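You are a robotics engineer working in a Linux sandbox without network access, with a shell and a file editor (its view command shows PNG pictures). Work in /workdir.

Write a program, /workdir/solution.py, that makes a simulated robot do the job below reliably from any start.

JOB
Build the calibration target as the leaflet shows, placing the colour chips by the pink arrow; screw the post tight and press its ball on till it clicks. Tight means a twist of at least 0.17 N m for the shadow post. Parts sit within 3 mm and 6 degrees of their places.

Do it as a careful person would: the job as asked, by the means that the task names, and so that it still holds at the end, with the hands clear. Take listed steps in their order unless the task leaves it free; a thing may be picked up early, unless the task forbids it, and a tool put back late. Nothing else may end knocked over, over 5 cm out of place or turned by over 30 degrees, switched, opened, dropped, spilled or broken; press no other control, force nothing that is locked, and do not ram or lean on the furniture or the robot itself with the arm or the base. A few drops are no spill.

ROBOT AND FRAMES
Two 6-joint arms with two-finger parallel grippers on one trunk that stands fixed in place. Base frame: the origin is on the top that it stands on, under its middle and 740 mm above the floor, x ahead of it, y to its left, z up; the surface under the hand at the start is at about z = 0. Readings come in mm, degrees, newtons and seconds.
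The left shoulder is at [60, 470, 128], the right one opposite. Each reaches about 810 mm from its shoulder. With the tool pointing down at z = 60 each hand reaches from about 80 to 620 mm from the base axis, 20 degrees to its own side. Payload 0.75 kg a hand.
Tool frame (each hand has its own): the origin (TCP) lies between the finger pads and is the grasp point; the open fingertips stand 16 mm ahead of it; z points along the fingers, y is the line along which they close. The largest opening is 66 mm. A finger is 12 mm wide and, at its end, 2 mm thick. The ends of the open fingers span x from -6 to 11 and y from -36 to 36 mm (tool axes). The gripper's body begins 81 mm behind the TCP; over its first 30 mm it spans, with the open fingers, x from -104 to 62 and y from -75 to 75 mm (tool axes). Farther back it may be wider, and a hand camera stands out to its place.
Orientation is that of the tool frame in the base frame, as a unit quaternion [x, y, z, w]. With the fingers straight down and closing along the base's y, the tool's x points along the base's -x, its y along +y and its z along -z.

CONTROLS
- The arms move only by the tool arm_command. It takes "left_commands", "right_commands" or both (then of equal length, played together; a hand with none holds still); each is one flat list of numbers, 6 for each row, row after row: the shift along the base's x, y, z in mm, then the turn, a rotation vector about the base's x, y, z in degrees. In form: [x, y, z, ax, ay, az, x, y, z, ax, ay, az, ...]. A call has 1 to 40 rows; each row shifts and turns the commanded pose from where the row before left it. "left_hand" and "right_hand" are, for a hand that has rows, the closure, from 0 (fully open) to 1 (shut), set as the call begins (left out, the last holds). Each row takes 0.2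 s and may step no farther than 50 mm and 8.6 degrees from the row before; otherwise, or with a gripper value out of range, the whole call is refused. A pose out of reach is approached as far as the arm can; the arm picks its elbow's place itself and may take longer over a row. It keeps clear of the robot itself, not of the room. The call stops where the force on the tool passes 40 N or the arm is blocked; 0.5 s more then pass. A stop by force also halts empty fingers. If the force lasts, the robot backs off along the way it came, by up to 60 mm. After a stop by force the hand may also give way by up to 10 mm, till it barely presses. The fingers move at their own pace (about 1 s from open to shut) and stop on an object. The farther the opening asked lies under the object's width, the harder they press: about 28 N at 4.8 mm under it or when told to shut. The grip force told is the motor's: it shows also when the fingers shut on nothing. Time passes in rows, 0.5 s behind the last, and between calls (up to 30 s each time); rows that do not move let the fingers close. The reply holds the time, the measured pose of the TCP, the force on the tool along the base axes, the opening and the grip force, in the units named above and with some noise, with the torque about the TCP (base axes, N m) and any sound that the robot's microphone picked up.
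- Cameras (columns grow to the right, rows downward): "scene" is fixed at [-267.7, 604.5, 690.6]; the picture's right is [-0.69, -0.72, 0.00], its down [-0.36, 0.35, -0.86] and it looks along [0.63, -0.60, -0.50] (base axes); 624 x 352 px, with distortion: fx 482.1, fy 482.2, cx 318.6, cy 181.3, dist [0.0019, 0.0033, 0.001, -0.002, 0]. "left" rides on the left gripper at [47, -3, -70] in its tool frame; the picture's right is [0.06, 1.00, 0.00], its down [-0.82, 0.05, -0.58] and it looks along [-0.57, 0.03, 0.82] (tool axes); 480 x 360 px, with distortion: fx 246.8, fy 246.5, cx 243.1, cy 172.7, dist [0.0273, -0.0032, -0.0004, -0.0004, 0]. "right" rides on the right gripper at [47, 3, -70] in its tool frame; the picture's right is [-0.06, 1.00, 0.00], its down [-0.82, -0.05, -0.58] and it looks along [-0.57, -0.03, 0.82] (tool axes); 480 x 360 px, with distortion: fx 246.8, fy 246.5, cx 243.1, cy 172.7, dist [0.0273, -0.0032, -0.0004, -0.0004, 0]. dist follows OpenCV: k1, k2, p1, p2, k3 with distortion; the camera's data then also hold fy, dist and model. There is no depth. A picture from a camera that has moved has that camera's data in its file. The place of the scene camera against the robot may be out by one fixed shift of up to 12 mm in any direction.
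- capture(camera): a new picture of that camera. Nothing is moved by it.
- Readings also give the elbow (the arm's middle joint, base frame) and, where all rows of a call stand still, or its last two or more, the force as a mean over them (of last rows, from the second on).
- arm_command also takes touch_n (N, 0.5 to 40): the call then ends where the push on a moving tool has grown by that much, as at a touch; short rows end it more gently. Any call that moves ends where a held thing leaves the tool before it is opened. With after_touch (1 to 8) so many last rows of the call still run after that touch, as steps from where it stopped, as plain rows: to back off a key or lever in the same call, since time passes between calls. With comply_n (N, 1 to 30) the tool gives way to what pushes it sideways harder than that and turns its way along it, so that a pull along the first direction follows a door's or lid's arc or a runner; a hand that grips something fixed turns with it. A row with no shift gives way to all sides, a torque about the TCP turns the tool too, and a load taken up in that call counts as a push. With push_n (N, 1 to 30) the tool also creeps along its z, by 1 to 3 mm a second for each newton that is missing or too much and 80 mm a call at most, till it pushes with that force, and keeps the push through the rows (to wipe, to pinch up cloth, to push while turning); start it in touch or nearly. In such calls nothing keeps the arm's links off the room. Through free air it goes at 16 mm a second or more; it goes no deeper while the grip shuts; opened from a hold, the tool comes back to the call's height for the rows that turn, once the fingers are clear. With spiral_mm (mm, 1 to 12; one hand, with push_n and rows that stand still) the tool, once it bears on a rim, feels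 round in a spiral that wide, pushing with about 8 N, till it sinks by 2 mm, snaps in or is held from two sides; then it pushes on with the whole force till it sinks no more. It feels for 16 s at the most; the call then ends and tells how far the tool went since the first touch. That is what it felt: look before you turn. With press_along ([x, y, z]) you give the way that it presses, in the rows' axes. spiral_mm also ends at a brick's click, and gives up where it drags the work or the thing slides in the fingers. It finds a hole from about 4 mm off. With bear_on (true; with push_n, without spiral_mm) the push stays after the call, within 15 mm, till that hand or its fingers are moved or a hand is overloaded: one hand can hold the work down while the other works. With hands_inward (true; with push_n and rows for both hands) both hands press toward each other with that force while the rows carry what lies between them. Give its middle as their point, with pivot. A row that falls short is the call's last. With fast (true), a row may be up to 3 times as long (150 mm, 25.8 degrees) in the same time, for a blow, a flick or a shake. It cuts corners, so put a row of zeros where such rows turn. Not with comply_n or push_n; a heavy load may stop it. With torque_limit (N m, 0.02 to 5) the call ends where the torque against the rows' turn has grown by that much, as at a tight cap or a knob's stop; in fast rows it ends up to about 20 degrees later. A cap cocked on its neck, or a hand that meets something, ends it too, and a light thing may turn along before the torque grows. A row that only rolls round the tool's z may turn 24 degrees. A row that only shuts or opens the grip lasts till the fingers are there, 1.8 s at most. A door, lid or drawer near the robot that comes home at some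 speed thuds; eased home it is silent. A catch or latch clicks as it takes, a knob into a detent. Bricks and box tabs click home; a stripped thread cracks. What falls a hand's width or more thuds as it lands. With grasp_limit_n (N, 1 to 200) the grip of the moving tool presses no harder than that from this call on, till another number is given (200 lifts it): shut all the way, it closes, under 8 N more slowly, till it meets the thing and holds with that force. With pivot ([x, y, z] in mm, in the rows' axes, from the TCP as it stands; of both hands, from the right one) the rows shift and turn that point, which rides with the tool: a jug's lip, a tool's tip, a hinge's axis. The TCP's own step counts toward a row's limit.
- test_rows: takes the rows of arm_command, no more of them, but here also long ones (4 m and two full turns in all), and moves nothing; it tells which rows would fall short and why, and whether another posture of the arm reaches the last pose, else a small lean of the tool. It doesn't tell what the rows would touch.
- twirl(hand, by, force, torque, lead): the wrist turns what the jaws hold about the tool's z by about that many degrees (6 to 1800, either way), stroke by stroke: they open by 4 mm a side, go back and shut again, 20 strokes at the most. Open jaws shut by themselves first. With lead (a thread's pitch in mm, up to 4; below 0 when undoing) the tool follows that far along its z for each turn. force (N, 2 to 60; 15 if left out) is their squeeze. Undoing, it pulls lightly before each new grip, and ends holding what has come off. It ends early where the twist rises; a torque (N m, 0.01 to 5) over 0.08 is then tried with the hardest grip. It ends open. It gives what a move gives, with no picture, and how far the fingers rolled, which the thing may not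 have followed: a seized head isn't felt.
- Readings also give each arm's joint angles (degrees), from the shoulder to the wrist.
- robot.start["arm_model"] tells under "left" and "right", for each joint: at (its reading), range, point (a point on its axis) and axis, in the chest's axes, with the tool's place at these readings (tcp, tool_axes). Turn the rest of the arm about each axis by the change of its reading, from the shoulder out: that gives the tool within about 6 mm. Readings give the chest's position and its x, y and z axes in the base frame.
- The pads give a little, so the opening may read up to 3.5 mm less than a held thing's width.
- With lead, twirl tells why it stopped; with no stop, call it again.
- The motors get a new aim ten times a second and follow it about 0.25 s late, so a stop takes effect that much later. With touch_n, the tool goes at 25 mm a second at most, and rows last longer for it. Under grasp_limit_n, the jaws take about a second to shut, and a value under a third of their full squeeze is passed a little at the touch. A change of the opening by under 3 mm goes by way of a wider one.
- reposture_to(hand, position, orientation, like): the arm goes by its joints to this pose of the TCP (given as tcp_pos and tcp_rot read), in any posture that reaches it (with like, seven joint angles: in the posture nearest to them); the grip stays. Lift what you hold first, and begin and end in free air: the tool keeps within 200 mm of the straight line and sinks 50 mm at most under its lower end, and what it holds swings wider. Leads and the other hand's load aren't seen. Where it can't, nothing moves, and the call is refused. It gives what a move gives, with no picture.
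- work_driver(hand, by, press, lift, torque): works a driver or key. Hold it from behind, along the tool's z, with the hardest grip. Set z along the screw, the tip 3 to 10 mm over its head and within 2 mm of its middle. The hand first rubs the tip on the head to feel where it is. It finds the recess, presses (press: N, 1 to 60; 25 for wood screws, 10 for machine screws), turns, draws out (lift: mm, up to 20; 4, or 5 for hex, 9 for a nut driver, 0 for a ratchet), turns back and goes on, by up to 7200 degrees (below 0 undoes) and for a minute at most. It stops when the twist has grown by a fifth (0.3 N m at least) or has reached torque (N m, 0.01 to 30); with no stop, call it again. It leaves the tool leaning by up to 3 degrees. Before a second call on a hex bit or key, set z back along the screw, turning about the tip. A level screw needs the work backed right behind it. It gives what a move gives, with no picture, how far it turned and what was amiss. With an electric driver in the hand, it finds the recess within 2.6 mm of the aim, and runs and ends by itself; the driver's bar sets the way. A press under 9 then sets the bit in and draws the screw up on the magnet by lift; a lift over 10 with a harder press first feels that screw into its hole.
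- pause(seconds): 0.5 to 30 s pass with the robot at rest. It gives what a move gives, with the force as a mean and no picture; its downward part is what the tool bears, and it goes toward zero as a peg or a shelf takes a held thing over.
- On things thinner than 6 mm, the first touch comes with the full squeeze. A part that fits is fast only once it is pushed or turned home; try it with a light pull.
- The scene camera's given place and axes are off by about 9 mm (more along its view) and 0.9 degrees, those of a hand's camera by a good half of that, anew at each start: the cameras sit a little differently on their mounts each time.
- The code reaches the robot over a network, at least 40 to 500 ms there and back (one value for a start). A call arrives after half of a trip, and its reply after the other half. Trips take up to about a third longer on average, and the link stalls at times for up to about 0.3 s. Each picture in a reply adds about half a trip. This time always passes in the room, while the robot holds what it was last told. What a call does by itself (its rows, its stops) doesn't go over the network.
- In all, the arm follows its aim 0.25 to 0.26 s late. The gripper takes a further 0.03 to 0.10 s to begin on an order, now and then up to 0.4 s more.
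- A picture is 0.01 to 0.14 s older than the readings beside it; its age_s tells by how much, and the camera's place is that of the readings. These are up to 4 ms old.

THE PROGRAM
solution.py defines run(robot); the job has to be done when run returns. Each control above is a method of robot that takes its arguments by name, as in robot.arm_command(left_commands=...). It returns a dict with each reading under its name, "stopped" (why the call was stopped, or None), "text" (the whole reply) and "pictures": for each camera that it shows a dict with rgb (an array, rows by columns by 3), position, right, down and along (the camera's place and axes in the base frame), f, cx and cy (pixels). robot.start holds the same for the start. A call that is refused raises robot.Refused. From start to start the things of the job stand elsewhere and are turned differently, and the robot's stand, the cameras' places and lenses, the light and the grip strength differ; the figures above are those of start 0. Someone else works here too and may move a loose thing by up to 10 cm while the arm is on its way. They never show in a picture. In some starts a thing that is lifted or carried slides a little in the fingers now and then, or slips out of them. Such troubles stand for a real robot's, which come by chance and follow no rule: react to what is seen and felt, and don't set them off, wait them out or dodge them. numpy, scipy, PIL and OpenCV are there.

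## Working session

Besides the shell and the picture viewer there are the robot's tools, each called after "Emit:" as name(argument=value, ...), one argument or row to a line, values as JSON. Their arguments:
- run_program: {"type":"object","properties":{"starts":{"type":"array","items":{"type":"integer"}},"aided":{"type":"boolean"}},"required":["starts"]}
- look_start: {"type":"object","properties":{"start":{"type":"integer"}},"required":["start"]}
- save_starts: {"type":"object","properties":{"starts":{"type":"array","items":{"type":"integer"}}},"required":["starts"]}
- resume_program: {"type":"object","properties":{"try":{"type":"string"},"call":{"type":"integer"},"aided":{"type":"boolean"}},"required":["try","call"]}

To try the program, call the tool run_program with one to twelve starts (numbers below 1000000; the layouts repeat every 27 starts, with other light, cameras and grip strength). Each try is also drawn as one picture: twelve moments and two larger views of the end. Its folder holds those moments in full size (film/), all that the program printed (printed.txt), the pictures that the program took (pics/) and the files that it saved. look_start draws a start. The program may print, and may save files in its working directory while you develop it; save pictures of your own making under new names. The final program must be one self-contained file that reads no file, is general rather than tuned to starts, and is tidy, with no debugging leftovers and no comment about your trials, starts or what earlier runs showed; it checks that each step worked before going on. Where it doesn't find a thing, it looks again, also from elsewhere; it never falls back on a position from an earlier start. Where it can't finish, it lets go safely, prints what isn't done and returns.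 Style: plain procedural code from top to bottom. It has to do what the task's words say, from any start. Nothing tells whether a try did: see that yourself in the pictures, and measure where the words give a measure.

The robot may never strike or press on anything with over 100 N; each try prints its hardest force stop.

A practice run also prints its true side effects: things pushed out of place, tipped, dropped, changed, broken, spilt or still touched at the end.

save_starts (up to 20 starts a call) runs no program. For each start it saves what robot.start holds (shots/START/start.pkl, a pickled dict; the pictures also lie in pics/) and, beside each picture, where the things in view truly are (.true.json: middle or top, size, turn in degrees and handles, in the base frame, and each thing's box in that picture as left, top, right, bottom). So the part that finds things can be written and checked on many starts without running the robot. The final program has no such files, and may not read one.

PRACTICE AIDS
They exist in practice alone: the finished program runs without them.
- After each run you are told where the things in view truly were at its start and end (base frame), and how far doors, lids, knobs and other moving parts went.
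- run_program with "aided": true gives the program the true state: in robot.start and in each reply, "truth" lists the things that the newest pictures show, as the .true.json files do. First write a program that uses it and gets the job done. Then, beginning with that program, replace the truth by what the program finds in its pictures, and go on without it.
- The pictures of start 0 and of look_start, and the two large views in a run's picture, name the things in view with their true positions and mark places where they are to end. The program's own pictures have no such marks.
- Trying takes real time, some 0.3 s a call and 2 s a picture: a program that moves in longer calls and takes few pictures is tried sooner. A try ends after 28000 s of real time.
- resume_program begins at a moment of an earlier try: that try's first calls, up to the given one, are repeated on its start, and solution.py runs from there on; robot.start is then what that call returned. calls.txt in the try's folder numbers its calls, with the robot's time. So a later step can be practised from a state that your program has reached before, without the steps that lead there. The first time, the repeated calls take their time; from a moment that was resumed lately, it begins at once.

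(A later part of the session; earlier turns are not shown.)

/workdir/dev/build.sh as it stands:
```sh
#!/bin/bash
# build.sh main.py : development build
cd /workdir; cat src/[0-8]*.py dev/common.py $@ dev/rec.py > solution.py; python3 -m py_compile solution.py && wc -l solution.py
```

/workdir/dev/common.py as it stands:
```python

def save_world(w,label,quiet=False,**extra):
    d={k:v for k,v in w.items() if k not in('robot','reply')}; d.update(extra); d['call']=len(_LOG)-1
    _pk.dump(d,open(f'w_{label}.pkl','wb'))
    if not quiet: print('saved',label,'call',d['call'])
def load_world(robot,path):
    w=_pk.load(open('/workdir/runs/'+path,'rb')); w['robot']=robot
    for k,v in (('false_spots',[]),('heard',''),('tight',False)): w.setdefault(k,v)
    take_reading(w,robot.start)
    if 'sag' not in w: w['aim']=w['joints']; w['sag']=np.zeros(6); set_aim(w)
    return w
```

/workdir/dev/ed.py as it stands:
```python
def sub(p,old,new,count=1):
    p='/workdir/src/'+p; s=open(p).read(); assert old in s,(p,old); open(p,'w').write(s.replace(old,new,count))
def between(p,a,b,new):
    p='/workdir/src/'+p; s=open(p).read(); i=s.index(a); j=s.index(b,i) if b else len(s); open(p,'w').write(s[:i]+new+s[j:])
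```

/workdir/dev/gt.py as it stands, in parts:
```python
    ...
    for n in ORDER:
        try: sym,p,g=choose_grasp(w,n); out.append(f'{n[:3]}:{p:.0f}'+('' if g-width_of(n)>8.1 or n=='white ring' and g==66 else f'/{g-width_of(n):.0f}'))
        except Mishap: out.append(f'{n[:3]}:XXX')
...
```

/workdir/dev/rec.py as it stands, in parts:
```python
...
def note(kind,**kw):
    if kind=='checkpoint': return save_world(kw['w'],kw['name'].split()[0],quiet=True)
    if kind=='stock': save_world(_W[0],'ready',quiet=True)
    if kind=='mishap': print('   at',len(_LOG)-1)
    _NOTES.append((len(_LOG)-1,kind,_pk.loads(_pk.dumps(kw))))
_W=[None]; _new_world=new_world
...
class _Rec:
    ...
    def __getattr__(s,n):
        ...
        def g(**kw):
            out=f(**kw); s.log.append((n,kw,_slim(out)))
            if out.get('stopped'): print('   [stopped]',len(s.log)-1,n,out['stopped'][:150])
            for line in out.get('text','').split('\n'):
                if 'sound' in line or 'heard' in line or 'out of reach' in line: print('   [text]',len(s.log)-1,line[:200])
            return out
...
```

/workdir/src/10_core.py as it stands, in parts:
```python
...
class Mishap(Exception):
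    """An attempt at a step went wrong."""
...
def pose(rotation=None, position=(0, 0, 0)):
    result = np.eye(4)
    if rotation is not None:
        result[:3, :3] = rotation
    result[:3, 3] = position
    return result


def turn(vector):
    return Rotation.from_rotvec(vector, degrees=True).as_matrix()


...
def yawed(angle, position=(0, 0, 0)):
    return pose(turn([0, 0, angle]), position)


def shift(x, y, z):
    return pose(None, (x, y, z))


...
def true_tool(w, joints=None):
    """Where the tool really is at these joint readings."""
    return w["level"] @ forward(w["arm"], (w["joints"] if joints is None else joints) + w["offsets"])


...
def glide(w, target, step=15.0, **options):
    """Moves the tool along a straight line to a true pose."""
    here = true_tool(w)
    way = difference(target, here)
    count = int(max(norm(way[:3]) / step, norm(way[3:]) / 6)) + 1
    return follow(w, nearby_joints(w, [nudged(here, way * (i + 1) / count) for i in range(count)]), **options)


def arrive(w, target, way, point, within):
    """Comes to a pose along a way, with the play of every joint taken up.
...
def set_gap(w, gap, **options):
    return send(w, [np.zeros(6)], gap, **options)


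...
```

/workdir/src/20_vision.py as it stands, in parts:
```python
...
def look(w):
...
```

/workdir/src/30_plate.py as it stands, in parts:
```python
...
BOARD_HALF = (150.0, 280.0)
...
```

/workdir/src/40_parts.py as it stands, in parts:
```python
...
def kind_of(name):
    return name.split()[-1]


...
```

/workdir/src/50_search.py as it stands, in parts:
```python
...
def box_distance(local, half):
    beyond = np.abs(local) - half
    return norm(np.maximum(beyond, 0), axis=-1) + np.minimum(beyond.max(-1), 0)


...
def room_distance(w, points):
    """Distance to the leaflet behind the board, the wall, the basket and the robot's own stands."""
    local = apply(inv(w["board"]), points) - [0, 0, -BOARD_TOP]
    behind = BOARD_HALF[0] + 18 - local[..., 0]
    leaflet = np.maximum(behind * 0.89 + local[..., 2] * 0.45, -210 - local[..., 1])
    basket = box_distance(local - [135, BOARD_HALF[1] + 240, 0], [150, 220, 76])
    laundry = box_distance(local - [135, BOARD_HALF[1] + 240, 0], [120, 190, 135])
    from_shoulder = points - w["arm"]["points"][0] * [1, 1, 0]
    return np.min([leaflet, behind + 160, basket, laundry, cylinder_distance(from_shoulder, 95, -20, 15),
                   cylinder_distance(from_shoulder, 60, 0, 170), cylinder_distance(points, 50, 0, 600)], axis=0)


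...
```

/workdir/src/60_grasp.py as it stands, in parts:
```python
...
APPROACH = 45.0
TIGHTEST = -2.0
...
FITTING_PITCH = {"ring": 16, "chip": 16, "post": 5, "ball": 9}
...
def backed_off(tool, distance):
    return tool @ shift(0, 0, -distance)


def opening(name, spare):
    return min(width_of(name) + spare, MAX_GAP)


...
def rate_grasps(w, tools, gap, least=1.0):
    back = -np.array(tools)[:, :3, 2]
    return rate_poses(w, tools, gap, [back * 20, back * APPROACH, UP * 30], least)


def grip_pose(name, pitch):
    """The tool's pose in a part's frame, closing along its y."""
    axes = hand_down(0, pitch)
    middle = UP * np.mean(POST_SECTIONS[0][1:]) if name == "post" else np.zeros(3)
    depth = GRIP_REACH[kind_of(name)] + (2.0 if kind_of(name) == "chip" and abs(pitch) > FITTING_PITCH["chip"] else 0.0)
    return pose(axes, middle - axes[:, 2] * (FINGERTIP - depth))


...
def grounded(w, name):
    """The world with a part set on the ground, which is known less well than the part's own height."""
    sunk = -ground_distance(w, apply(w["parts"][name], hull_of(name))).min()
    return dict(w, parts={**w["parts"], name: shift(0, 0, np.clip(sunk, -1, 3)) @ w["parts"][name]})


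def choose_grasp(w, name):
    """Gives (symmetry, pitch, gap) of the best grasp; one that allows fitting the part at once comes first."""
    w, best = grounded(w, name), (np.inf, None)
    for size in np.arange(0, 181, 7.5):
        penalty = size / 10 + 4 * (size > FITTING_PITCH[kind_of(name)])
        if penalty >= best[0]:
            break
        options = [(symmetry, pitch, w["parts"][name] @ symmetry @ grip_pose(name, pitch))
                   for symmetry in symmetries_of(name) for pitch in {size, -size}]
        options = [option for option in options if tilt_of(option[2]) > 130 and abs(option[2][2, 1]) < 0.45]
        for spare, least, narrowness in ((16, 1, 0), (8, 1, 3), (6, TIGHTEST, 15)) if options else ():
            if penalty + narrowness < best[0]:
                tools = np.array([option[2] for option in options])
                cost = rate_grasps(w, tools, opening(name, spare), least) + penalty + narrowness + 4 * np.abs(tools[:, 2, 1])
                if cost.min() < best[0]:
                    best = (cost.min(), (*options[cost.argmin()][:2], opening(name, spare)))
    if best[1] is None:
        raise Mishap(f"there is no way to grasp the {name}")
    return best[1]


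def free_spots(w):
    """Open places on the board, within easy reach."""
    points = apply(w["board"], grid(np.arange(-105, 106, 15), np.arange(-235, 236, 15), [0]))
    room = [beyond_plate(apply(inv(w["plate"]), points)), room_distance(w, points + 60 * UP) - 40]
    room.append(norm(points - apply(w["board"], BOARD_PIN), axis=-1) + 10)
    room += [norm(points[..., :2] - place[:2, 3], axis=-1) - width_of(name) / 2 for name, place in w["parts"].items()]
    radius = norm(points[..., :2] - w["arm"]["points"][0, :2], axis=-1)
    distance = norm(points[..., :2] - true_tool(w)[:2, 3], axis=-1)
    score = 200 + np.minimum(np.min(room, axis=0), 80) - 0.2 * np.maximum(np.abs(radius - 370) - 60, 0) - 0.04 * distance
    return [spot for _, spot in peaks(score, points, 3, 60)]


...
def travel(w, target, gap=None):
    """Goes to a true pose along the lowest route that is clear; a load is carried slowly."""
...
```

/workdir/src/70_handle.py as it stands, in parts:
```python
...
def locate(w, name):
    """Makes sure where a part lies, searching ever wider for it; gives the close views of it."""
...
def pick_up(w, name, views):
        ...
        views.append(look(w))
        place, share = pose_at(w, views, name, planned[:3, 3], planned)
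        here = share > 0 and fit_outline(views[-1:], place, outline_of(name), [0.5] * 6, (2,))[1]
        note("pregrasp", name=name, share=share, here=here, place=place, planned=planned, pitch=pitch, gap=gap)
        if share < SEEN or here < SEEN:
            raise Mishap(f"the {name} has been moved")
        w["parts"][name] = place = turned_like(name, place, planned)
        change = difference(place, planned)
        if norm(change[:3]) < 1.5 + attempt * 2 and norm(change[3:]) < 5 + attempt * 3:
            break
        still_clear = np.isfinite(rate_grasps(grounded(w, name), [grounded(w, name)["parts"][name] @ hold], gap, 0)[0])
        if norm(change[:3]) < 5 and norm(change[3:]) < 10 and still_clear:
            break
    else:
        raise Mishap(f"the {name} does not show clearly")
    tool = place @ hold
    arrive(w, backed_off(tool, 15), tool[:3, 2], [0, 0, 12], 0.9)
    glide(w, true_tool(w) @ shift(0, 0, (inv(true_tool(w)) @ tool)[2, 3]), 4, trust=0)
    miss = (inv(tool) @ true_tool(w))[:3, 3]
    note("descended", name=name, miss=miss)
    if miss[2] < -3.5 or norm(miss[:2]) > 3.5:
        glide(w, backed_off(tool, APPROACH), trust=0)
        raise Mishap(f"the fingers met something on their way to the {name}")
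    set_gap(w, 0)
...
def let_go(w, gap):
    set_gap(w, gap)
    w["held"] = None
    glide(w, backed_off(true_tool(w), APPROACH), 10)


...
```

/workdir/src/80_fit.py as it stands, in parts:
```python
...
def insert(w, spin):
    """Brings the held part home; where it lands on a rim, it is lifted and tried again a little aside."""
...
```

View /workdir/dev/a.png

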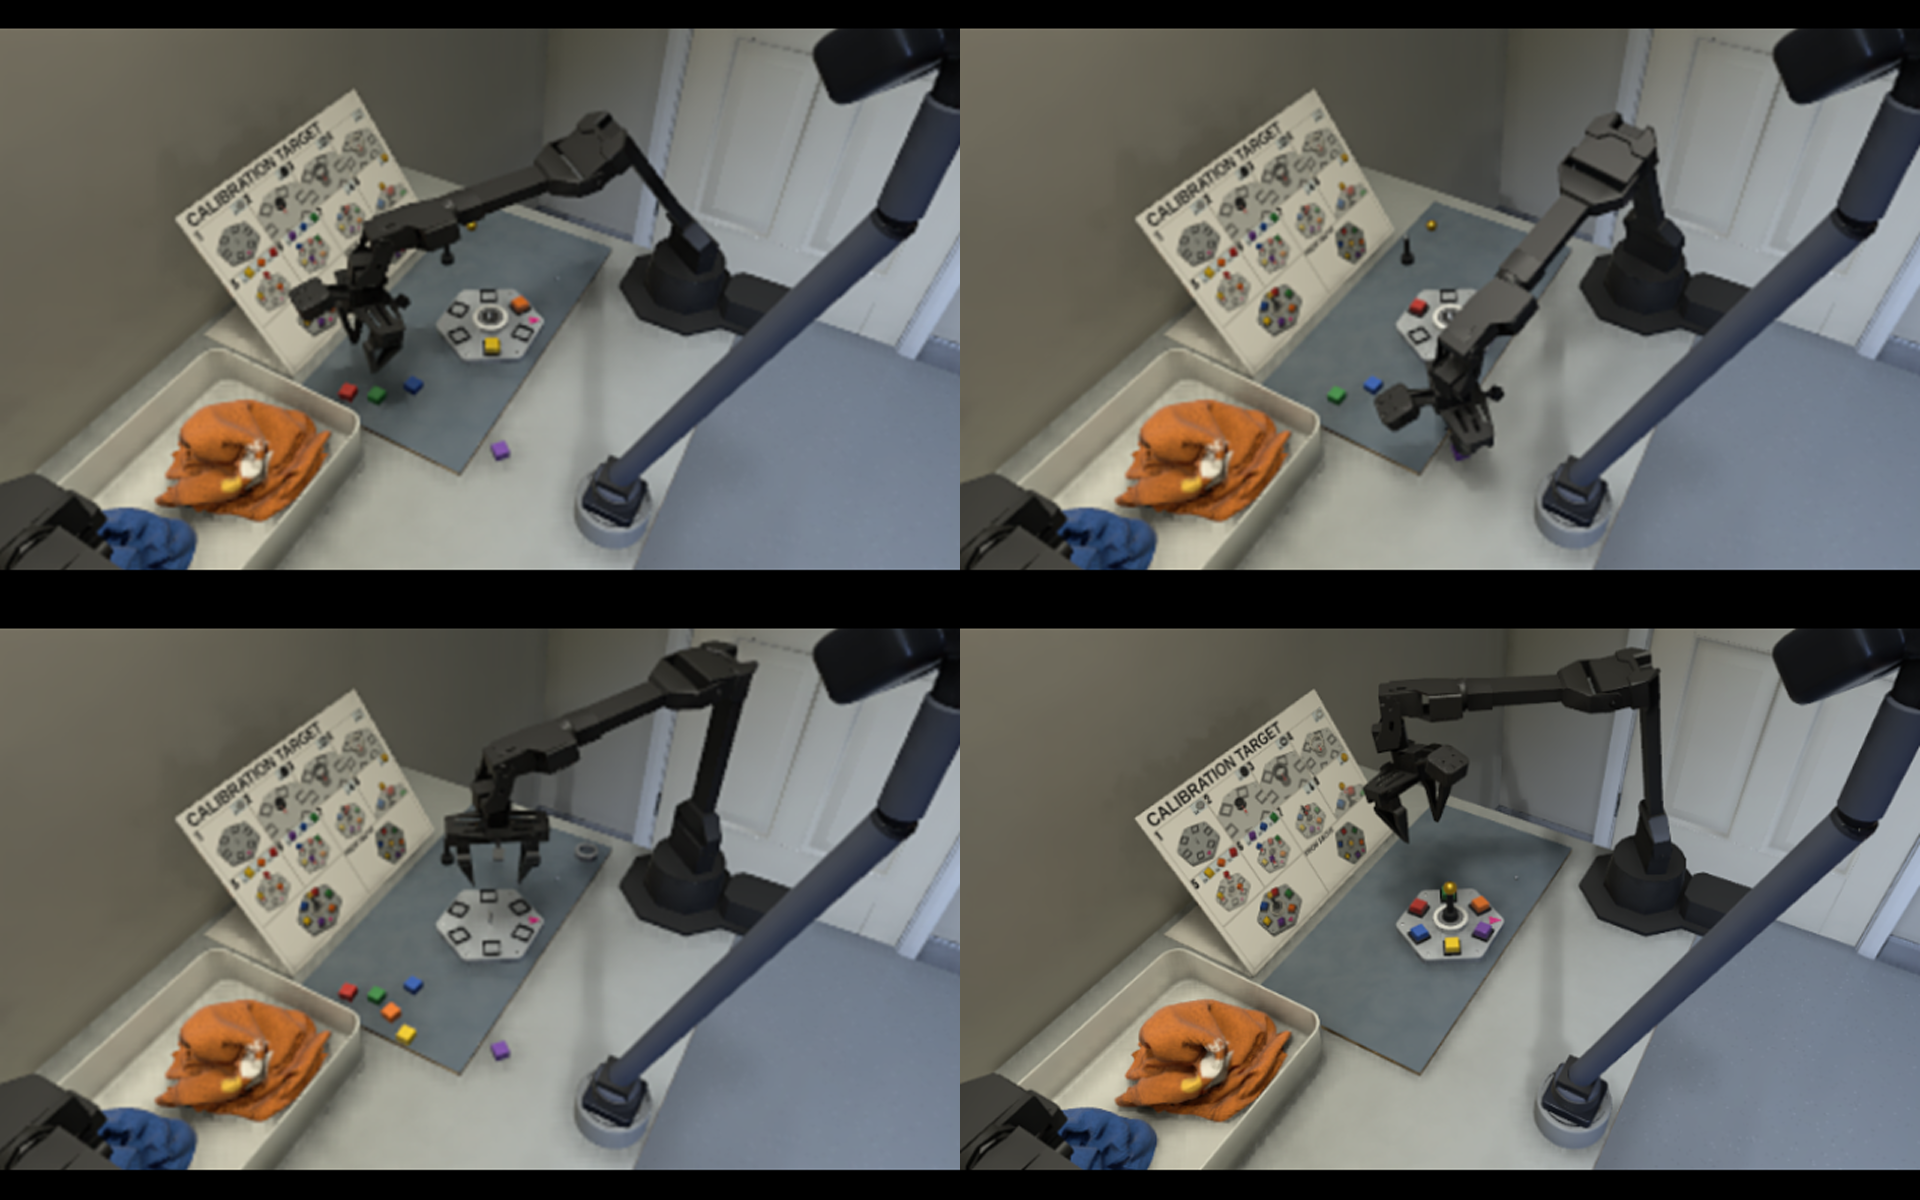

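```bash
cd /workdir; python3 - <<'E'
import pickle
print(pickle.load(open('runs/028_start20/w_white.pkl','rb'))['call'])
E
cat > dev/exp19.py <<'E'
def run(robot):
    w=load_world(robot,'028_start20/w_white.pkl'); _W[0]=w
    for name,skew,roll,pitch in (('blue chip',15,0,0),('green chip',30,0,22),('orange chip',42,0,22),('purple chip',0,12,0),('blue chip',22,0,-22)):
        views=locate(w,name)
        part=w['parts'][name]
        tools=np.array([part@yawed(a+skew)@pose(turn([roll,0,0]))@grip_pose(name,pitch) for a in (0,90,180,270)])
        cost=rate_grasps(w,tools,42,-3); print(name,cost); tool=tools[cost.argmin()]
        if not np.isfinite(cost.min()): continue
        travel(w,backed_off(tool,APPROACH),42)
        arrive(w, backed_off(tool, 15), tool[:3, 2], [0, 0, 12], 0.9)
        glide(w, true_tool(w) @ shift(0, 0, (inv(true_tool(w)) @ tool)[2, 3]), 4, trust=0)
        look(w)
        set_gap(w,0); g=[w['gap']]; set_gap(w,0); g.append(w['gap']); look(w)
        glide(w, shift(0, 0, 20) @ true_tool(w), 10); g.append(w['gap']); look(w)
        glide(w, shift(0, 0, -20) @ true_tool(w), 4); g.append(w['gap'])
        print(name,skew,roll,g)
        let_go(w,42)
E
dev/build.sh dev/exp19.py
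```

```text
93
1788 solution.py
```

Emit:
resume_program(
  try="028_start20",
  call=93,
)

```text
start 20: the program ran to its end; ended at 297 s after 76 calls; force stops 0; side effects: none; picture: runs/029_start20/film.png
truly, at the start (base frame, mm): target plate middle [309.0, -217.0, 30.0], turned -88.0 degrees; black target ring middle [322.0, -402.0, 17.0], turned -175.0 degrees; grey target ring middle [245.0, -469.0, 17.0], turned -57.0 degrees; white target ring middle [402.0, -495.0, 17.0], turned 26.0 degrees; red colour chip middle [430.0, 13.0, 19.0], turned -82.0 degrees; orange colour chip middle [350.0, 13.0, 19.0], turned -104.0 degrees; yellow colour chip middle [308.0, 36.0, 19.0], turned -179.0 degrees; green colour chip middle [388.0, -3.0, 19.0], turned 179.0 degrees; blue colour chip middle [350.0, -47.0, 19.0], turned -96.0 degrees; purple colour chip middle [178.0, -13.0, 9.0], turned -129.0 degrees; shadow post middle [461.0, -328.0, 42.0], turned -42.0 degrees; post ball middle [469.0, -430.0, 20.0], turned 58.0 degrees; blue t-shirt middle [508.0, 408.0, 39.0], its own corners (two of the hem, then the upper outer ends) [[569.0, 433.0, 5.0], [518.0, 386.0, 5.0], [401.0, 419.0, 5.0], [484.0, 448.0, 5.0]], the middle of its top edge [492.0, 428.0, 82.0], 17% lying open; laundry basket middle [490.0, 287.0, 38.0], turned -180.0 degrees; orange t-shirt middle [480.0, 189.0, 39.0], its own corners (two of the hem, then the upper outer ends) [[475.0, 108.0, 6.0], [457.0, 184.0, 5.0], [578.0, 205.0, 5.0], [407.0, 128.0, 7.0]], the middle of its top edge [533.0, 281.0, 6.0], 17% lying open; target kit board middle [360.0, -232.0, 8.0], turned -90.0 degrees
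truly, at the end (base frame, mm): target plate middle [309.0, -217.0, 30.0], turned -88.0 degrees; black target ring middle [309.0, -217.0, 33.0], turned -144.0 degrees; grey target ring middle [309.0, -218.0, 33.0], turned -10.0 degrees; white target ring middle [309.0, -218.0, 33.0], turned 73.0 degrees; red colour chip middle [430.0, 13.0, 19.0], turned -82.0 degrees; orange colour chip middle [351.0, 14.0, 19.0], turned -104.0 degrees; yellow colour chip middle [308.0, 36.0, 19.0], turned -179.0 degrees; green colour chip middle [388.0, -2.0, 19.0], turned -151.0 degrees; blue colour chip middle [350.0, -45.0, 19.0], turned -57.0 degrees; purple colour chip middle [176.0, -12.0, 9.0], turned -130.0 degrees; shadow post middle [461.0, -328.0, 42.0], turned -42.0 degrees; post ball middle [469.0, -430.0, 20.0], turned 58.0 degrees; target kit board middle [360.0, -232.0, 8.0], turned -90.0 degrees; blue t-shirt middle [508.0, 408.0, 39.0], its own corners (two of the hem, then the upper outer ends) [[569.0, 433.0, 5.0], [518.0, 386.0, 5.0], [401.0, 419.0, 5.0], [484.0, 448.0, 5.0]], the middle of its top edge [492.0, 428.0, 82.0], 17% lying open; laundry basket middle [490.0, 287.0, 38.0], turned -180.0 degrees; orange t-shirt middle [480.0, 189.0, 39.0], its own corners (two of the hem, then the upper outer ends) [[475.0, 108.0, 6.0], [457.0, 184.0, 5.0], [578.0, 205.0, 5.0], [407.0, 128.0, 7.0]], the middle of its top edge [533.0, 281.0, 6.0], 17% lying open
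blue chip [0.41 0.39 1.11 1.13]
blue chip 15 0 [20.9, 20.9, 20.9, 20.9]
green chip [ inf 2.45  inf  inf]
green chip 30 0 [20.9, 20.9, 20.9, 20.9]
orange chip [2.29  inf  inf 1.79]
orange chip 42 0 [29.5, 29.5, 29.5, 29.5]
purple chip [0.78 1.24 1.84 1.63]
purple chip 0 12 [22.3, 22.3, 22.3, 22.3]
blue chip [ inf 1.28 1.56 1.17]
blue chip 22 0 [21.1, 21.1, 21.1, 21.1]
cpu 2.9 calls 76
```

```bash
cd /workdir; python3 - <<'E'
import sys; sys.path.insert(0,'dev')
from ed import *
sub('50_search.py','laundry = box_distance(local - [135, BOARD_HALF[1] + 240, 0], [120, 190, 135])','laundry = box_distance(local - [135, BOARD_HALF[1] + 240, 0], [90, 165, 135])')
between('60_grasp.py','def choose_grasp','def free_spots','''def choose_grasp(w, name):
    """Gives the best grasp as (the part's turn, pitch, gap); one that allows fitting it at once comes first.

    The turn is one of the part's symmetries, or for a chip also a skew that the closing fingers take out.
    """
    w, best = grounded(w, name), (np.inf, None)
    place = w["parts"][name]
    styles = [(size / 10 + 4 * (size > FITTING_PITCH[kind_of(name)]) + skew / 8 + narrowness, size, skew, spare, least)
              for size in np.arange(0, 181, 7.5) for skew in ((0, 14, 28) if kind_of(name) == "chip" else (0,))
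              for spare, least, narrowness in ((16, 1, 0), (8, 1, 3), (8, TIGHTEST, 15))]
    for penalty, size, skew, spare, least in sorted(styles):
        if penalty >= best[0]:
            break
        options = [(pose(turn(place[2, :3] * angle)) @ symmetry, pitch) for angle in {skew, -skew}
                   for symmetry in symmetries_of(name) for pitch in {size, -size}]
        tools = np.array([place @ turned @ grip_pose(name, pitch) for turned, pitch in options])
        usable = np.flatnonzero((tools[:, 2, 2] < -0.64) & (np.abs(tools[:, 2, 1]) < 0.45))
        if len(usable):
            cost = rate_grasps(w, tools[usable], opening(name, spare), least) + penalty + 4 * np.abs(tools[usable, 2, 1])
            if cost.min() < best[0]:
                best = (cost.min(), (*options[usable[cost.argmin()]], opening(name, spare)))
    if best[1] is None:
        raise Mishap(f"there is no way to grasp the {name}")
    return best[1]


''')
E
cd dev; sed -i "s/out.append(f'{n\[:3\]}:{p:.0f}'+/out.append(f'{n[:3]}:{p:.0f}'+(f's{round(to_six(sym)[5]%90)}' if kind_of(n)=='chip' and 5<to_six(sym)[5]%90<85 else '')+/" gt.py; python3 gt.py; python3 gt.py 1 | grep -E "XXX|/"
```

```text
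0 bla:-8 gre:-8 whi:0 yel:15s14 ora:8 red:22 pur:0 blu:0 gre:15s76 pos:0 bal:0 1.9
1 bla:0 gre:0 whi:0 yel:15s14 ora:15s76 red:8 pur:60 blu:0 gre:8 pos:0 bal:-8 1.5
2 bla:0 gre:0 whi:0 yel:0 ora:15s28 red:8 pur:0 blu:0 gre:0 pos:0 bal:0 1.4
3 bla:0 gre:0 whi:0 yel:0 ora:8 red:15 pur:0s76 blu:0 gre:15 pos:0 bal:0 1.4
4 bla:0 gre:-8 whi:0 yel:0 ora:0 red:-15s76 pur:0 blu:0 gre:8 pos:0 bal:0 1.5
5 bla:0 gre:0 whi:0 yel:0 ora:0 red:-15 pur:0 blu:0 gre:8 pos:0 bal:0 1.1
6 bla:0 gre:0 whi:0 yel:8 ora:0 red:8 pur:60 blu:0 gre:0 pos:0 bal:0 1.1
7 bla:0 gre:0 whi:0 yel:-30s76 ora:15 red:15 pur:0 blu:0 gre:0 pos:0 bal:-8 2.1
8 bla:0 gre:0 whi:0 yel:22s76 ora:8 red:15 pur:0 blu:0 gre:15 pos:0 bal:0 1.6
9 bla:0 gre:0 whi:0 yel:8 ora:-38 red:-30 pur:-15 blu:15 gre:8 pos:0 bal:0 2.3
10 bla:0 gre:0 whi:0 yel:0 ora:-38 red:22 pur:0 blu:0 gre:8 pos:0 bal:0 2.4
11 bla:-8 gre:0 whi:0 yel:8s28 ora:0 red:-30 pur:0 blu:0 gre:0 pos:0 bal:0 1.9
12 bla:-8 gre:0 whi:0 yel:0 ora:-30s28 red:-15 pur:0 blu:0 gre:22s76 pos:0 bal:105 2.6
13 bla:0 gre:0 whi:0 yel:15 ora:0 red:15s76 pur:0 blu:0 gre:8 pos:0 bal:0 1.4
14 bla:0 gre:8 whi:0 yel:0 ora:8 red:0 pur:0 blu:0 gre:-8 pos:0 bal:0 1.2
15 bla:0 gre:0 whi:0 yel:0 ora:0 red:-30s62 pur:0 blu:0 gre:8 pos:0 bal:0 2.0
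16 bla:0 gre:-8 whi:0 yel:0 ora:-8s28 red:15 pur:0 blu:0 gre:8 pos:0 bal:0 1.6
17 bla:0 gre:0 whi:0 yel:60s62 ora:8 red:15s76 pur:0 blu:0 gre:8 pos:0 bal:0 1.8
18 bla:0 gre:0 whi:0 yel:68 ora:15 red:-30 pur:0 blu:0 gre:0 pos:0 bal:0 1.6
19 bla:0 gre:0 whi:0 yel:8 ora:8 red:15s14 pur:0 blu:0 gre:22 pos:0 bal:0 1.5
20 bla:0 gre:0 whi:0 yel:8 ora:15s76 red:15 pur:0 blu:0 gre:8 pos:0 bal:0 1.2
21 bla:0 gre:0 whi:0 yel:15 ora:22s62 red:15 pur:68 blu:0 gre:0 pos:0 bal:0 2.0
22 bla:-38 gre:0 whi:0 yel:15 ora:15s62 red:15s28 pur:-60 blu:0 gre:0 pos:0 bal:0 1.9
23 bla:-8 gre:-8 whi:0 yel:0 ora:0 red:15 pur:0 blu:0 gre:8 pos:0 bal:0 1.2
24 bla:0 gre:0 whi:0 yel:30 ora:15 red:-30s14 pur:0 blu:0 gre:8 pos:0 bal:0 2.2
25 bla:0 gre:0 whi:0 yel:8 ora:0 red:15 pur:0s14 blu:0 gre:15 pos:0 bal:0 1.5
26 bla:0 gre:0 whi:0 yel:38 ora:8 red:8 pur:0 blu:0 gre:-15 pos:0 bal:0 1.2
```

```bash
cd /workdir; python3 - <<'E'
import sys; sys.path.insert(0,'dev')
from ed import *
between('70_handle.py','        if norm(change[:3]) < 1.5 + attempt','    else:\n        raise Mishap(f"the {name} does not show','''        if norm(change[:3]) < 2 + 1.5 * attempt and norm(change[3:]) < 6 + 3 * attempt:
            break
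''')
s=open('dev/rec.py').read()
s=s.replace("    if kind=='mishap': print('   at',len(_LOG)-1)\n","    if kind=='mishap': _print(len(_LOG)-1,kw['text'])\n    if kind=='rest': _print(len(_LOG)-1,'laid down',kw['name'])\n")
s=s.replace("_LOG=[]","_print=print\ndef print(*a):\n    if not str(a[0]).startswith('Trying'): _print(*a)\n_LOG=[]")
s=s.replace("if out.get('stopped'): print('   [stopped]',len(s.log)-1,n,out['stopped'][:150])","if out.get('stopped') and 'torque grew' not in out['stopped']: print('[stop]',len(s.log)-1,out['stopped'][:90])")
s=s.replace("print('   [text]',len(s.log)-1,line[:200])","print('[text]',len(s.log)-1,line[:100])")
s=s.replace("_print=print\n","import builtins as _b; _print=_b.print\n")
s=s.replace("    _NOTES.append(","    if kind=='wring': _print('wring',round(kw['reached'],2))\n    _NOTES.append(")
open('dev/rec.py','w').write(s)
E
dev/build.sh
```

```text
1778 solution.py
```

Emit:
run_program(
  starts=[27,28,29,31,33,35,36,39,41,42,48,49],
)

```text
start 27: the program ran to its end; ended at 828 s after 418 calls; force stops 0; side effects: none; picture: runs/030_start27/film.png
truly, at the start (base frame, mm): target plate middle [297.0, -223.0, 30.0], turned 165.0 degrees; black target ring middle [504.0, -250.0, 17.0], turned -76.0 degrees; grey target ring middle [508.0, -447.0, 17.0], turned 27.0 degrees; white target ring middle [331.0, -518.0, 15.0], turned -75.0 degrees; red colour chip middle [497.0, 12.0, 19.0], turned 124.0 degrees; orange colour chip middle [360.0, 12.0, 19.0], turned -104.0 degrees; yellow colour chip middle [288.0, 87.0, 9.0], turned -3.0 degrees; green colour chip middle [506.0, -52.0, 19.0], turned -122.0 degrees; blue colour chip middle [311.0, -35.0, 19.0], turned 51.0 degrees; purple colour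 chip middle [230.0, -29.0, 19.0], turned -130.0 degrees; shadow post middle [449.0, -279.0, 42.0], turned -164.0 degrees; post ball middle [411.0, -497.0, 20.0], turned -66.0 degrees; blue t-shirt middle [508.0, 408.0, 39.0], its own corners (two of the hem, then the upper outer ends) [[569.0, 434.0, 5.0], [518.0, 386.0, 5.0], [401.0, 419.0, 5.0], [484.0, 448.0, 5.0]], the middle of its top edge [492.0, 429.0, 82.0], 17% lying open; laundry basket middle [490.0, 288.0, 38.0], turned -180.0 degrees; target kit board middle [360.0, -232.0, 8.0], turned -90.0 degrees; orange t-shirt middle [480.0, 189.0, 39.0], its own corners (two of the hem, then the upper outer ends) [[475.0, 108.0, 6.0], [457.0, 184.0, 5.0], [578.0, 206.0, 5.0], [407.0, 128.0, 7.0]], the middle of its top edge [533.0, 281.0, 6.0], 17% lying open
truly, at the end (base frame, mm): target plate middle [297.0, -224.0, 30.0], turned 165.0 degrees; black target ring middle [296.0, -223.0, 32.0], turned 154.0 degrees; grey target ring middle [295.0, -223.0, 33.0], turned 109.0 degrees; white target ring middle [295.0, -223.0, 33.0], turned 80.0 degrees; red colour chip middle [280.0, -282.0, 35.0], turned 165.0 degrees; orange colour chip middle [255.0, -181.0, 35.0], turned -135.0 degrees; yellow colour chip middle [355.0, -208.0, 35.0], turned 14.0 degrees; green colour chip middle [239.0, -239.0, 35.0], turned -75.0 degrees; blue colour chip middle [339.0, -267.0, 35.0], turned 45.0 degrees; purple colour chip middle [313.0, -166.0, 35.0], turned -105.0 degrees; shadow post middle [297.0, -224.0, 70.0], turned -6.0 degrees; post ball middle [297.0, -224.0, 105.0], turned -25.0 degrees; target kit board middle [360.0, -232.0, 8.0], turned -90.0 degrees; blue t-shirt middle [508.0, 408.0, 39.0], its own corners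 (two of the hem, then the upper outer ends) [[569.0, 434.0, 5.0], [518.0, 386.0, 5.0], [401.0, 419.0, 5.0], [484.0, 448.0, 5.0]], the middle of its top edge [492.0, 429.0, 82.0], 17% lying open; laundry basket middle [490.0, 288.0, 38.0], turned -180.0 degrees; leaflet middle [630.0, -188.0, 133.0], turned -90.0 degrees
121 laid down yellow chip
193 laid down red chip
wring 0.27
[text] 406 heard: snap
The calibration target is built.
cpu 50.9 calls 418

start 28: the program ran to its end; ended at 925 s after 507 calls; force stops 0; side effects: none; picture: runs/030_start28/film.png
truly, at the start (base frame, mm): target plate middle [371.0, -252.0, 30.0], turned 164.0 degrees; black target ring middle [235.0, -533.0, 7.0], turned -4.0 degrees; grey target ring middle [152.0, -186.0, 7.0], turned -169.0 degrees; white target ring middle [456.0, -446.0, 17.0], turned 149.0 degrees; red colour chip middle [382.0, -3.0, 19.0], turned 162.0 degrees; orange colour chip middle [296.0, 76.0, 9.0], turned 69.0 degrees; yellow colour chip middle [254.0, 88.0, 9.0], turned -179.0 degrees; green colour chip middle [443.0, -40.0, 19.0], turned -43.0 degrees; blue colour chip middle [330.0, -31.0, 19.0], turned -4.0 degrees; purple colour chip middle [193.0, -17.0, 11.0], turned 80.0 degrees; shadow post middle [211.0, -353.0, 42.0], turned 154.0 degrees; post ball middle [196.0, -451.0, 10.0], turned 99.0 degrees; target kit board middle [360.0, -232.0, 8.0], turned -90.0 degrees; orange t-shirt middle [480.0, 189.0, 39.0], its own corners (two of the hem, then the upper outer ends) [[475.0, 108.0, 6.0], [457.0, 184.0, 5.0], [578.0, 205.0, 5.0], [407.0, 128.0, 7.0]], the middle of its top edge [533.0, 281.0, 6.0], 17% lying open; leaflet middle [630.0, -188.0, 133.0],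 turned -90.0 degrees; laundry basket middle [490.0, 287.0, 38.0], turned -180.0 degrees
truly, at the end (base frame, mm): target plate middle [371.0, -252.0, 30.0], turned 164.0 degrees; grey target ring middle [370.0, -252.0, 33.0], turned 145.0 degrees; white target ring middle [371.0, -252.0, 33.0], turned 178.0 degrees; red colour chip middle [355.0, -310.0, 35.0], turned 75.0 degrees; orange colour chip middle [329.0, -209.0, 35.0], turned 44.0 degrees; yellow colour chip middle [429.0, -237.0, 35.0], turned -165.0 degrees; green colour chip middle [313.0, -267.0, 35.0], turned 14.0 degrees; blue colour chip middle [413.0, -294.0, 35.0], turned -46.0 degrees; purple colour chip middle [387.0, -194.0, 35.0], turned 165.0 degrees; shadow post middle [371.0, -252.0, 70.0], turned -65.0 degrees; post ball middle [180.0, -519.0, 10.0], turned 98.0 degrees; blue t-shirt middle [508.0, 408.0, 39.0], its own corners (two of the hem, then the upper outer ends) [[569.0, 433.0, 5.0], [518.0, 386.0, 5.0], [401.0, 419.0, 5.0], [484.0, 448.0, 5.0]], the middle of its top edge [492.0, 428.0, 82.0], 17% lying open; laundry basket middle [490.0, 287.0, 38.0], turned -180.0 degrees; target kit board middle [360.0, -232.0, 8.0], turned -90.0 degrees; orange t-shirt middle [480.0, 189.0, 39.0], its own corners (two of the hem, then the upper outer ends) [[475.0, 108.0, 6.0], [457.0, 184.0, 5.0], [578.0, 205.0, 5.0], [407.0, 128.0, 7.0]], the middle of its top edge [533.0, 281.0, 6.0], 17% lying open
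 far as the arm can: row 1 (row 1: the arm would meet the robo
[text] 446 right hand out of reach, approached as far as the arm can: row 1 (row 1: the arm would meet the robo
446 the hand did not get to where it was sent
[text] 457 right hand out of reach, approached as far as the arm can: row 5 (row 5: the arm would meet the robo
[text] 458 right hand out of reach, approached as far as the arm can: row 4 (row 4: the arm would meet the robo
[text] 461 right hand out of reach, approached as far as the arm can: row 6 (row 6: the arm would meet the robo
[text] 462 right hand out of reach, approached as far as the arm can: row 1 (row 1: the arm would meet the robo
[text] 463 right hand out of reach, approached as far as the arm can: row 1 (row 1: the arm would meet the robo
463 the fingers met something on their way to the ball
[text] 474 right hand out of reach, approached as far as the arm can: row 5 (row 5: the arm would meet the robo
[text] 478 right hand out of reach, approached as far as the arm can: row 6 (row 6: the arm would meet the robo
[text] 479 right hand out of reach, approached as far as the arm can: row 1 (row 1: the arm would meet the robo
[text] 480 right hand out of reach, approached as far as the arm can: row 1 (row 1: the arm would meet the robo
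[text] 481 right hand out of reach, approached as far as the arm can: row 1 (row 1: the arm would meet the robo
[text] 482 right hand out of reach, approached as far as the arm can: row 1 (row 1: the arm would meet the robo
482 the fingers met something on their way to the ball
[text] 484 right hand out of reach, approached as far as the arm can: row 1 (row 1: the arm would meet the robo
[text] 485 right hand out of reach, approached as far as the arm can: row 1 (row 1: the arm would meet the robo
485 the hand did not get to where it was sent
[text] 498 right hand out of reach, approached as far as the arm can: row 6 (row 6: the arm would meet the robo
[text] 499 right hand out of reach, approached as far as the arm can: row 1 (row 1: the arm would meet the robo
[text] 500 right hand out of reach, approached as far as the arm can: row 4 (row 4: the arm would meet the robo
[text] 501 right hand out of reach, approached as far as the arm can: row 4 (row 4: the arm would meet the robo
[text] 502 right hand out of reach, approached as far as the arm can: row 1 (row 1: the arm would meet the robo
503 the fingers met something on their way to the ball
Not done: the ball is not fitted
cpu 52.3 calls 507

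start 29: the program ran to its end; ended at 744 s after 370 calls; force stops 0; side effects: none; picture: runs/030_start29/film.png
truly, at the start (base frame, mm): target plate middle [272.0, -187.0, 30.0], turned 68.0 degrees; black target ring middle [478.0, -358.0, 17.0], turned 151.0 degrees; grey target ring middle [338.0, -524.0, 13.0], turned -31.0 degrees; white target ring middle [254.0, -490.0, 17.0], turned -104.0 degrees; red colour chip middle [339.0, 37.0, 19.0], turned -51.0 degrees; orange colour chip middle [311.0, 83.0, 9.0], turned -12.0 degrees; yellow colour chip middle [191.0, 44.0, 9.0], turned 158.0 degrees; green colour chip middle [428.0, -100.0, 19.0], turned 17.0 degrees; blue colour chip middle [247.0, -28.0, 19.0], turned 94.0 degrees; purple colour chip middle [166.0, -28.0, 9.0], turned -80.0 degrees; shadow post middle [340.0, -385.0, 42.0], turned -154.0 degrees; post ball middle [318.0, -341.0, 20.0], turned 144.0 degrees; target kit board middle [360.0, -232.0, 8.0], turned -90.0 degrees; orange t-shirt middle [480.0, 189.0, 39.0], its own corners (two of the hem, then the upper outer ends) [[475.0, 108.0, 6.0], [457.0, 184.0, 5.0], [578.0, 206.0, 5.0], [407.0, 128.0, 7.0]], the middle of its top edge [533.0, 281.0, 6.0], 17% lying open; leaflet middle [630.0, -188.0, 133.0], turned -90.0 degrees; laundry basket middle [490.0, 288.0, 38.0], turned -180.0 degrees
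truly, at the end (base frame, mm): target plate middle [272.0, -187.0, 30.0], turned 68.0 degrees; black target ring middle [271.0, -187.0, 32.0], turned 145.0 degrees; grey target ring middle [271.0, -187.0, 33.0], turned 111.0 degrees; white target ring middle [271.0, -187.0, 33.0], turned -49.0 degrees; red colour chip middle [216.0, -165.0, 35.0], turned -22.0 degrees; orange colour chip middle [319.0, -150.0, 35.0], turned 37.0 degrees; yellow colour chip middle [280.0, -246.0, 35.0], turned 9.0 degrees; green colour chip middle [263.0, -128.0, 35.0], turned 8.0 degrees; blue colour chip middle [225.0, -224.0, 35.0], turned 38.0 degrees; purple colour chip middle [328.0, -209.0, 35.0], turned -111.0 degrees; shadow post middle [272.0, -187.0, 70.0], turned 21.0 degrees; post ball middle [272.0, -187.0, 105.0], turned 168.0 degrees; target kit board middle [360.0, -232.0, 8.0], turned -90.0 degrees; leaflet middle [630.0, -188.0, 133.0], turned -90.0 degrees; blue t-shirt middle [508.0, 408.0, 39.0], its own corners (two of the hem, then the upper outer ends) [[569.0, 434.0, 5.0], [518.0, 386.0, 5.0], [401.0, 419.0, 5.0], [484.0, 448.0, 5.0]], the middle of its top edge [492.0, 429.0, 82.0], 17% lying open; laundry basket middle [490.0, 288.0, 38.0], turned -180.0 degrees
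129 laid down orange chip
152 the red chip has been moved
wring 0.27
[text] 358 heard: snap
The calibration target is built.
cpu 49.3 calls 370

start 31: the program ran to its end; ended at 743 s after 424 calls; force stops 0; side effects: none; picture: runs/030_start31/film.png
truly, at the start (base frame, mm): target plate middle [392.0, -188.0, 30.0], turned -159.0 degrees; black target ring middle [328.0, -519.0, 13.0], turned 156.0 degrees; grey target ring middle [195.0, -366.0, 12.0], turned -78.0 degrees; white target ring middle [408.0, -399.0, 17.0], turned 83.0 degrees; red colour chip middle [402.0, 39.0, 19.0], turned -164.0 degrees; orange colour chip middle [336.0, -7.0, 19.0], turned 73.0 degrees; yellow colour chip middle [232.0, -21.0, 19.0], turned -123.0 degrees; green colour chip middle [430.0, -47.0, 19.0], turned -70.0 degrees; blue colour chip middle [386.0, -52.0, 19.0], turned 100.0 degrees; purple colour chip middle [243.0, -102.0, 19.0], turned 49.0 degrees; shadow post middle [501.0, -495.0, 42.0], turned -166.0 degrees; post ball middle [474.0, -362.0, 20.0], turned -111.0 degrees; blue t-shirt middle [508.0, 408.0, 39.0], its own corners (two of the hem, then the upper outer ends) [[569.0, 434.0, 5.0], [518.0, 386.0, 5.0], [401.0, 419.0, 5.0], [484.0, 448.0, 5.0]], the middle of its top edge [492.0, 429.0, 82.0], 17% lying open; laundry basket middle [490.0, 288.0, 38.0], turned -180.0 degrees; orange t-shirt middle [480.0, 189.0, 39.0], its own corners (two of the hem, then the upper outer ends) [[475.0, 108.0, 6.0], [457.0, 184.0, 5.0], [578.0, 206.0, 5.0], [407.0, 128.0, 7.0]], the middle of its top edge [533.0, 281.0, 6.0], 17% lying open; target kit board middle [360.0, -232.0, 8.0], turned -90.0 degrees
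truly, at the end (base frame, mm): target plate middle [392.0, -188.0, 30.0], turned -159.0 degrees; black target ring middle [392.0, -188.0, 32.0], turned -82.0 degrees; grey target ring middle [393.0, -188.0, 33.0], turned -70.0 degrees; white target ring middle [393.0, -188.0, 33.0], turned 104.0 degrees; red colour chip middle [413.0, -244.0, 35.0], turned -70.0 degrees; orange colour chip middle [333.0, -179.0, 35.0], turned 81.0 degrees; yellow colour chip middle [430.0, -142.0, 35.0], turned -129.0 degrees; green colour chip middle [354.0, -235.0, 35.0], turned -40.0 degrees; blue colour chip middle [451.0, -198.0, 35.0], turned 80.0 degrees; purple colour chip middle [371.0, -132.0, 35.0], turned 21.0 degrees; shadow post middle [392.0, -188.0, 70.0], turned 9.0 degrees; post ball middle [392.0, -188.0, 105.0], turned -121.0 degrees; blue t-shirt middle [508.0, 408.0, 39.0], its own corners (two of the hem, then the upper outer ends) [[569.0, 434.0, 5.0], [518.0, 386.0, 5.0], [401.0, 419.0, 5.0], [484.0, 448.0, 5.0]], the middle of its top edge [492.0, 429.0, 82.0], 17% lying open; target kit board middle [360.0, -232.0, 8.0], turned -90.0 degrees; leaflet middle [624.0, -195.0, 133.0], turned -90.0 degrees; laundry basket middle [490.0, 288.0, 38.0], turned -180.0 degrees
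[text] 57 right hand out of reach, approached as far as the arm can: row 5 (row 5: the arm would meet the robo
[text] 58 right hand out of reach, approached as far as the arm can: row 4 (row 4: the arm would meet the robo
[text] 59 right hand out of reach, approached as far as the arm can: row 4 (row 4: the arm would meet the robo
[text] 60 right hand out of reach, approached as far as the arm can: row 4 (row 4: the arm would meet the robo
[text] 61 right hand out of reach, approached as far as the arm can: row 2 (row 2: the arm would meet the robo
[text] 62 right hand out of reach, approached as far as the arm can: row 2 (row 2: the arm would meet the robo
[text] 63 right hand out of reach, approached as far as the arm can: row 5 (row 5: the arm would meet the robo
[text] 64 right hand out of reach, approached as far as the arm can: row 2 (row 2: the arm would meet the robo
65 the fingers met something on their way to the grey ring
194 the fingers did not close on the red chip
wring 0.27
[text] 412 heard: snap
The calibration target is built.
cpu 49.1 calls 424

start 33: the program ran to its end; ended at 765 s after 406 calls; force stops 0; side effects: none; picture: runs/030_start33/film.png
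truly, at the start (base frame, mm): target plate middle [360.0, -187.0, 30.0], turned -90.0 degrees; black target ring middle [341.0, -404.0, 17.0], turned 20.0 degrees; grey target ring middle [483.0, -353.0, 17.0], turned -100.0 degrees; white target ring middle [395.0, -497.0, 17.0], turned -180.0 degrees; red colour chip middle [366.0, 1.0, 19.0], turned -27.0 degrees; orange colour chip middle [322.0, 18.0, 19.0], turned 96.0 degrees; yellow colour chip middle [229.0, 69.0, 9.0], turned 172.0 degrees; green colour chip middle [413.0, -39.0, 19.0], turned 135.0 degrees; blue colour chip middle [280.0, -33.0, 19.0], turned 108.0 degrees; purple colour chip middle [190.0, -88.0, 11.0], turned -106.0 degrees; shadow post middle [406.0, -331.0, 42.0], turned -2.0 degrees; post ball middle [178.0, -136.0, 10.0], turned -68.0 degrees; blue t-shirt middle [508.0, 408.0, 39.0], its own corners (two of the hem, then the upper outer ends) [[569.0, 434.0, 5.0], [518.0, 386.0, 5.0], [401.0, 419.0, 5.0], [484.0, 448.0, 5.0]], the middle of its top edge [492.0, 429.0, 82.0], 17% lying open; laundry basket middle [490.0, 288.0, 38.0], turned -180.0 degrees; orange t-shirt middle [480.0, 189.0, 39.0], its own corners (two of the hem, then the upper outer ends) [[475.0, 108.0, 6.0], [457.0, 184.0, 5.0], [578.0, 206.0, 5.0], [407.0, 128.0, 7.0]], the middle of its top edge [533.0, 281.0, 6.0], 17% lying open; target kit board middle [360.0, -232.0, 8.0], turned -90.0 degrees
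truly, at the end (base frame, mm): target plate middle [360.0, -187.0, 30.0], turned -90.0 degrees; black target ring middle [361.0, -187.0, 32.0], turned 48.0 degrees; grey target ring middle [361.0, -187.0, 33.0], turned -116.0 degrees; white target ring middle [362.0, -187.0, 33.0], turned -135.0 degrees; red colour chip middle [420.0, -187.0, 35.0], turned -90.0 degrees; orange colour chip middle [330.0, -239.0, 35.0], turned 60.0 degrees; yellow colour chip middle [330.0, -135.0, 35.0], turned 120.0 degrees; green colour chip middle [390.0, -239.0, 35.0], turned 120.0 degrees; blue colour chip middle [391.0, -135.0, 35.0], turned 60.0 degrees; purple colour chip middle [300.0, -187.0, 35.0], turned 90.0 degrees; shadow post middle [360.0, -187.0, 70.0], turned 152.0 degrees; post ball middle [360.0, -187.0, 105.0], turned -98.0 degrees; blue t-shirt middle [508.0, 408.0, 39.0], its own corners (two of the hem, then the upper outer ends) [[569.0, 434.0, 5.0], [518.0, 386.0, 5.0], [401.0, 419.0, 5.0], [484.0, 448.0, 5.0]], the middle of its top edge [492.0, 429.0, 82.0], 17% lying open; target kit board middle [360.0, -232.0, 8.0], turned -90.0 degrees; laundry basket middle [490.0, 288.0, 38.0], turned -180.0 degrees; leaflet middle [630.0, -188.0, 133.0], turned -90.0 degrees
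171 laid down red chip
216 laid down purple chip
wring 0.27
[text] 394 heard: snap
The calibration target is built.
cpu 48.2 calls 406

start 35: the program ran to its end; ended at 859 s after 455 calls; force stops 0; side effects: none; picture: runs/030_start35/film.png
truly, at the start (base frame, mm): target plate middle [384.0, -262.0, 30.0], turned 157.0 degrees; black target ring middle [205.0, -200.0, 14.0], turned 139.0 degrees; grey target ring middle [143.0, -298.0, 7.0], turned 7.0 degrees; white target ring middle [497.0, -443.0, 17.0], turned -174.0 degrees; red colour chip middle [430.0, 13.0, 19.0], turned -82.0 degrees; orange colour chip middle [336.0, 35.0, 19.0], turned 131.0 degrees; yellow colour chip middle [299.0, 106.0, 9.0], turned -38.0 degrees; green colour chip middle [471.0, -21.0, 19.0], turned -145.0 degrees; blue colour chip middle [337.0, -77.0, 19.0], turned 73.0 degrees; purple colour chip middle [242.0, -41.0, 19.0], turned -146.0 degrees; shadow post middle [304.0, -511.0, 42.0], turned 74.0 degrees; post ball middle [240.0, -486.0, 20.0], turned -166.0 degrees; orange t-shirt middle [480.0, 189.0, 39.0], its own corners (two of the hem, then the upper outer ends) [[475.0, 108.0, 6.0], [457.0, 184.0, 5.0], [578.0, 206.0, 5.0], [407.0, 128.0, 7.0]], the middle of its top edge [533.0, 281.0, 6.0], 17% lying open; target kit board middle [360.0, -232.0, 8.0], turned -90.0 degrees; laundry basket middle [490.0, 288.0, 38.0], turned -180.0 degrees; leaflet middle [630.0, -188.0, 133.0], turned -90.0 degrees
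truly, at the end (base frame, mm): target plate middle [392.0, -251.0, 30.0], turned 152.0 degrees; black target ring middle [392.0, -251.0, 32.0], turned -1.0 degrees; grey target ring middle [392.0, -251.0, 33.0], turned -20.0 degrees; white target ring middle [392.0, -250.0, 33.0], turned -112.0 degrees; red colour chip middle [364.0, -304.0, 35.0], turned -118.0 degrees; orange colour chip middle [360.0, -200.0, 35.0], turned 122.0 degrees; yellow colour chip middle [452.0, -249.0, 35.0], turned -88.0 degrees; green colour chip middle [333.0, -253.0, 35.0], turned -178.0 degrees; blue colour chip middle [424.0, -302.0, 35.0], turned 32.0 degrees; purple colour chip middle [420.0, -198.0, 35.0], turned -118.0 degrees; shadow post middle [392.0, -251.0, 70.0], turned -120.0 degrees; post ball middle [392.0, -251.0, 105.0], turned -133.0 degrees; target kit board middle [360.0, -232.0, 8.0], turned -90.0 degrees; leaflet middle [630.0, -188.0, 133.0], turned -90.0 degrees; blue t-shirt middle [508.0, 408.0, 39.0], its own corners (two of the hem, then the upper outer ends) [[569.0, 434.0, 5.0], [518.0, 386.0, 5.0], [401.0, 419.0, 5.0], [484.0, 448.0, 5.0]], the middle of its top edge [492.0, 429.0, 82.0], 17% lying open; laundry basket middle [490.0, 288.0, 38.0], turned -180.0 degrees
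109 laid down yellow chip
146 laid down orange chip
183 laid down red chip
[stop] 341 stopped in row 29 (right hand): the held thing left the tool; the commanded pose is now th
365 the plate was not where it had been
wring 0.27
[text] 443 heard: snap
The calibration target is built.
cpu 49.1 calls 455

start 36: the program ran to its end; ended at 845 s after 388 calls; force stops 1, the hardest at 42 N; side effects: none; picture: runs/030_start36/film.png
truly, at the start (base frame, mm): target plate middle [357.0, -202.0, 30.0], turned -90.0 degrees; black target ring middle [248.0, -472.0, 17.0], turned -97.0 degrees; grey target ring middle [298.0, -381.0, 17.0], turned 21.0 degrees; white target ring middle [468.0, -420.0, 17.0], turned -22.0 degrees; red colour chip middle [482.0, 28.0, 19.0], turned -96.0 degrees; orange colour chip middle [305.0, 112.0, 9.0], turned -168.0 degrees; yellow colour chip middle [241.0, 73.0, 9.0], turned 50.0 degrees; green colour chip middle [460.0, -48.0, 19.0], turned -12.0 degrees; blue colour chip middle [374.0, 5.0, 19.0], turned 126.0 degrees; purple colour chip middle [199.0, -42.0, 15.0], turned 136.0 degrees; shadow post middle [211.0, -390.0, 42.0], turned 73.0 degrees; post ball middle [173.0, -145.0, 10.0], turned 92.0 degrees; blue t-shirt middle [508.0, 408.0, 39.0], its own corners (two of the hem, then the upper outer ends) [[569.0, 434.0, 5.0], [518.0, 386.0, 5.0], [401.0, 419.0, 5.0], [484.0, 448.0, 5.0]], the middle of its top edge [492.0, 429.0, 82.0], 17% lying open; laundry basket middle [490.0, 288.0, 38.0], turned -180.0 degrees; orange t-shirt middle [480.0, 189.0, 39.0], its own corners (two of the hem, then the upper outer ends) [[475.0, 108.0, 6.0], [457.0, 184.0, 5.0], [578.0, 206.0, 5.0], [407.0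, 128.0, 7.0]], the middle of its top edge [533.0, 281.0, 6.0], 17% lying open; target kit board middle [357.0, -247.0, 8.0], turned -90.0 degrees
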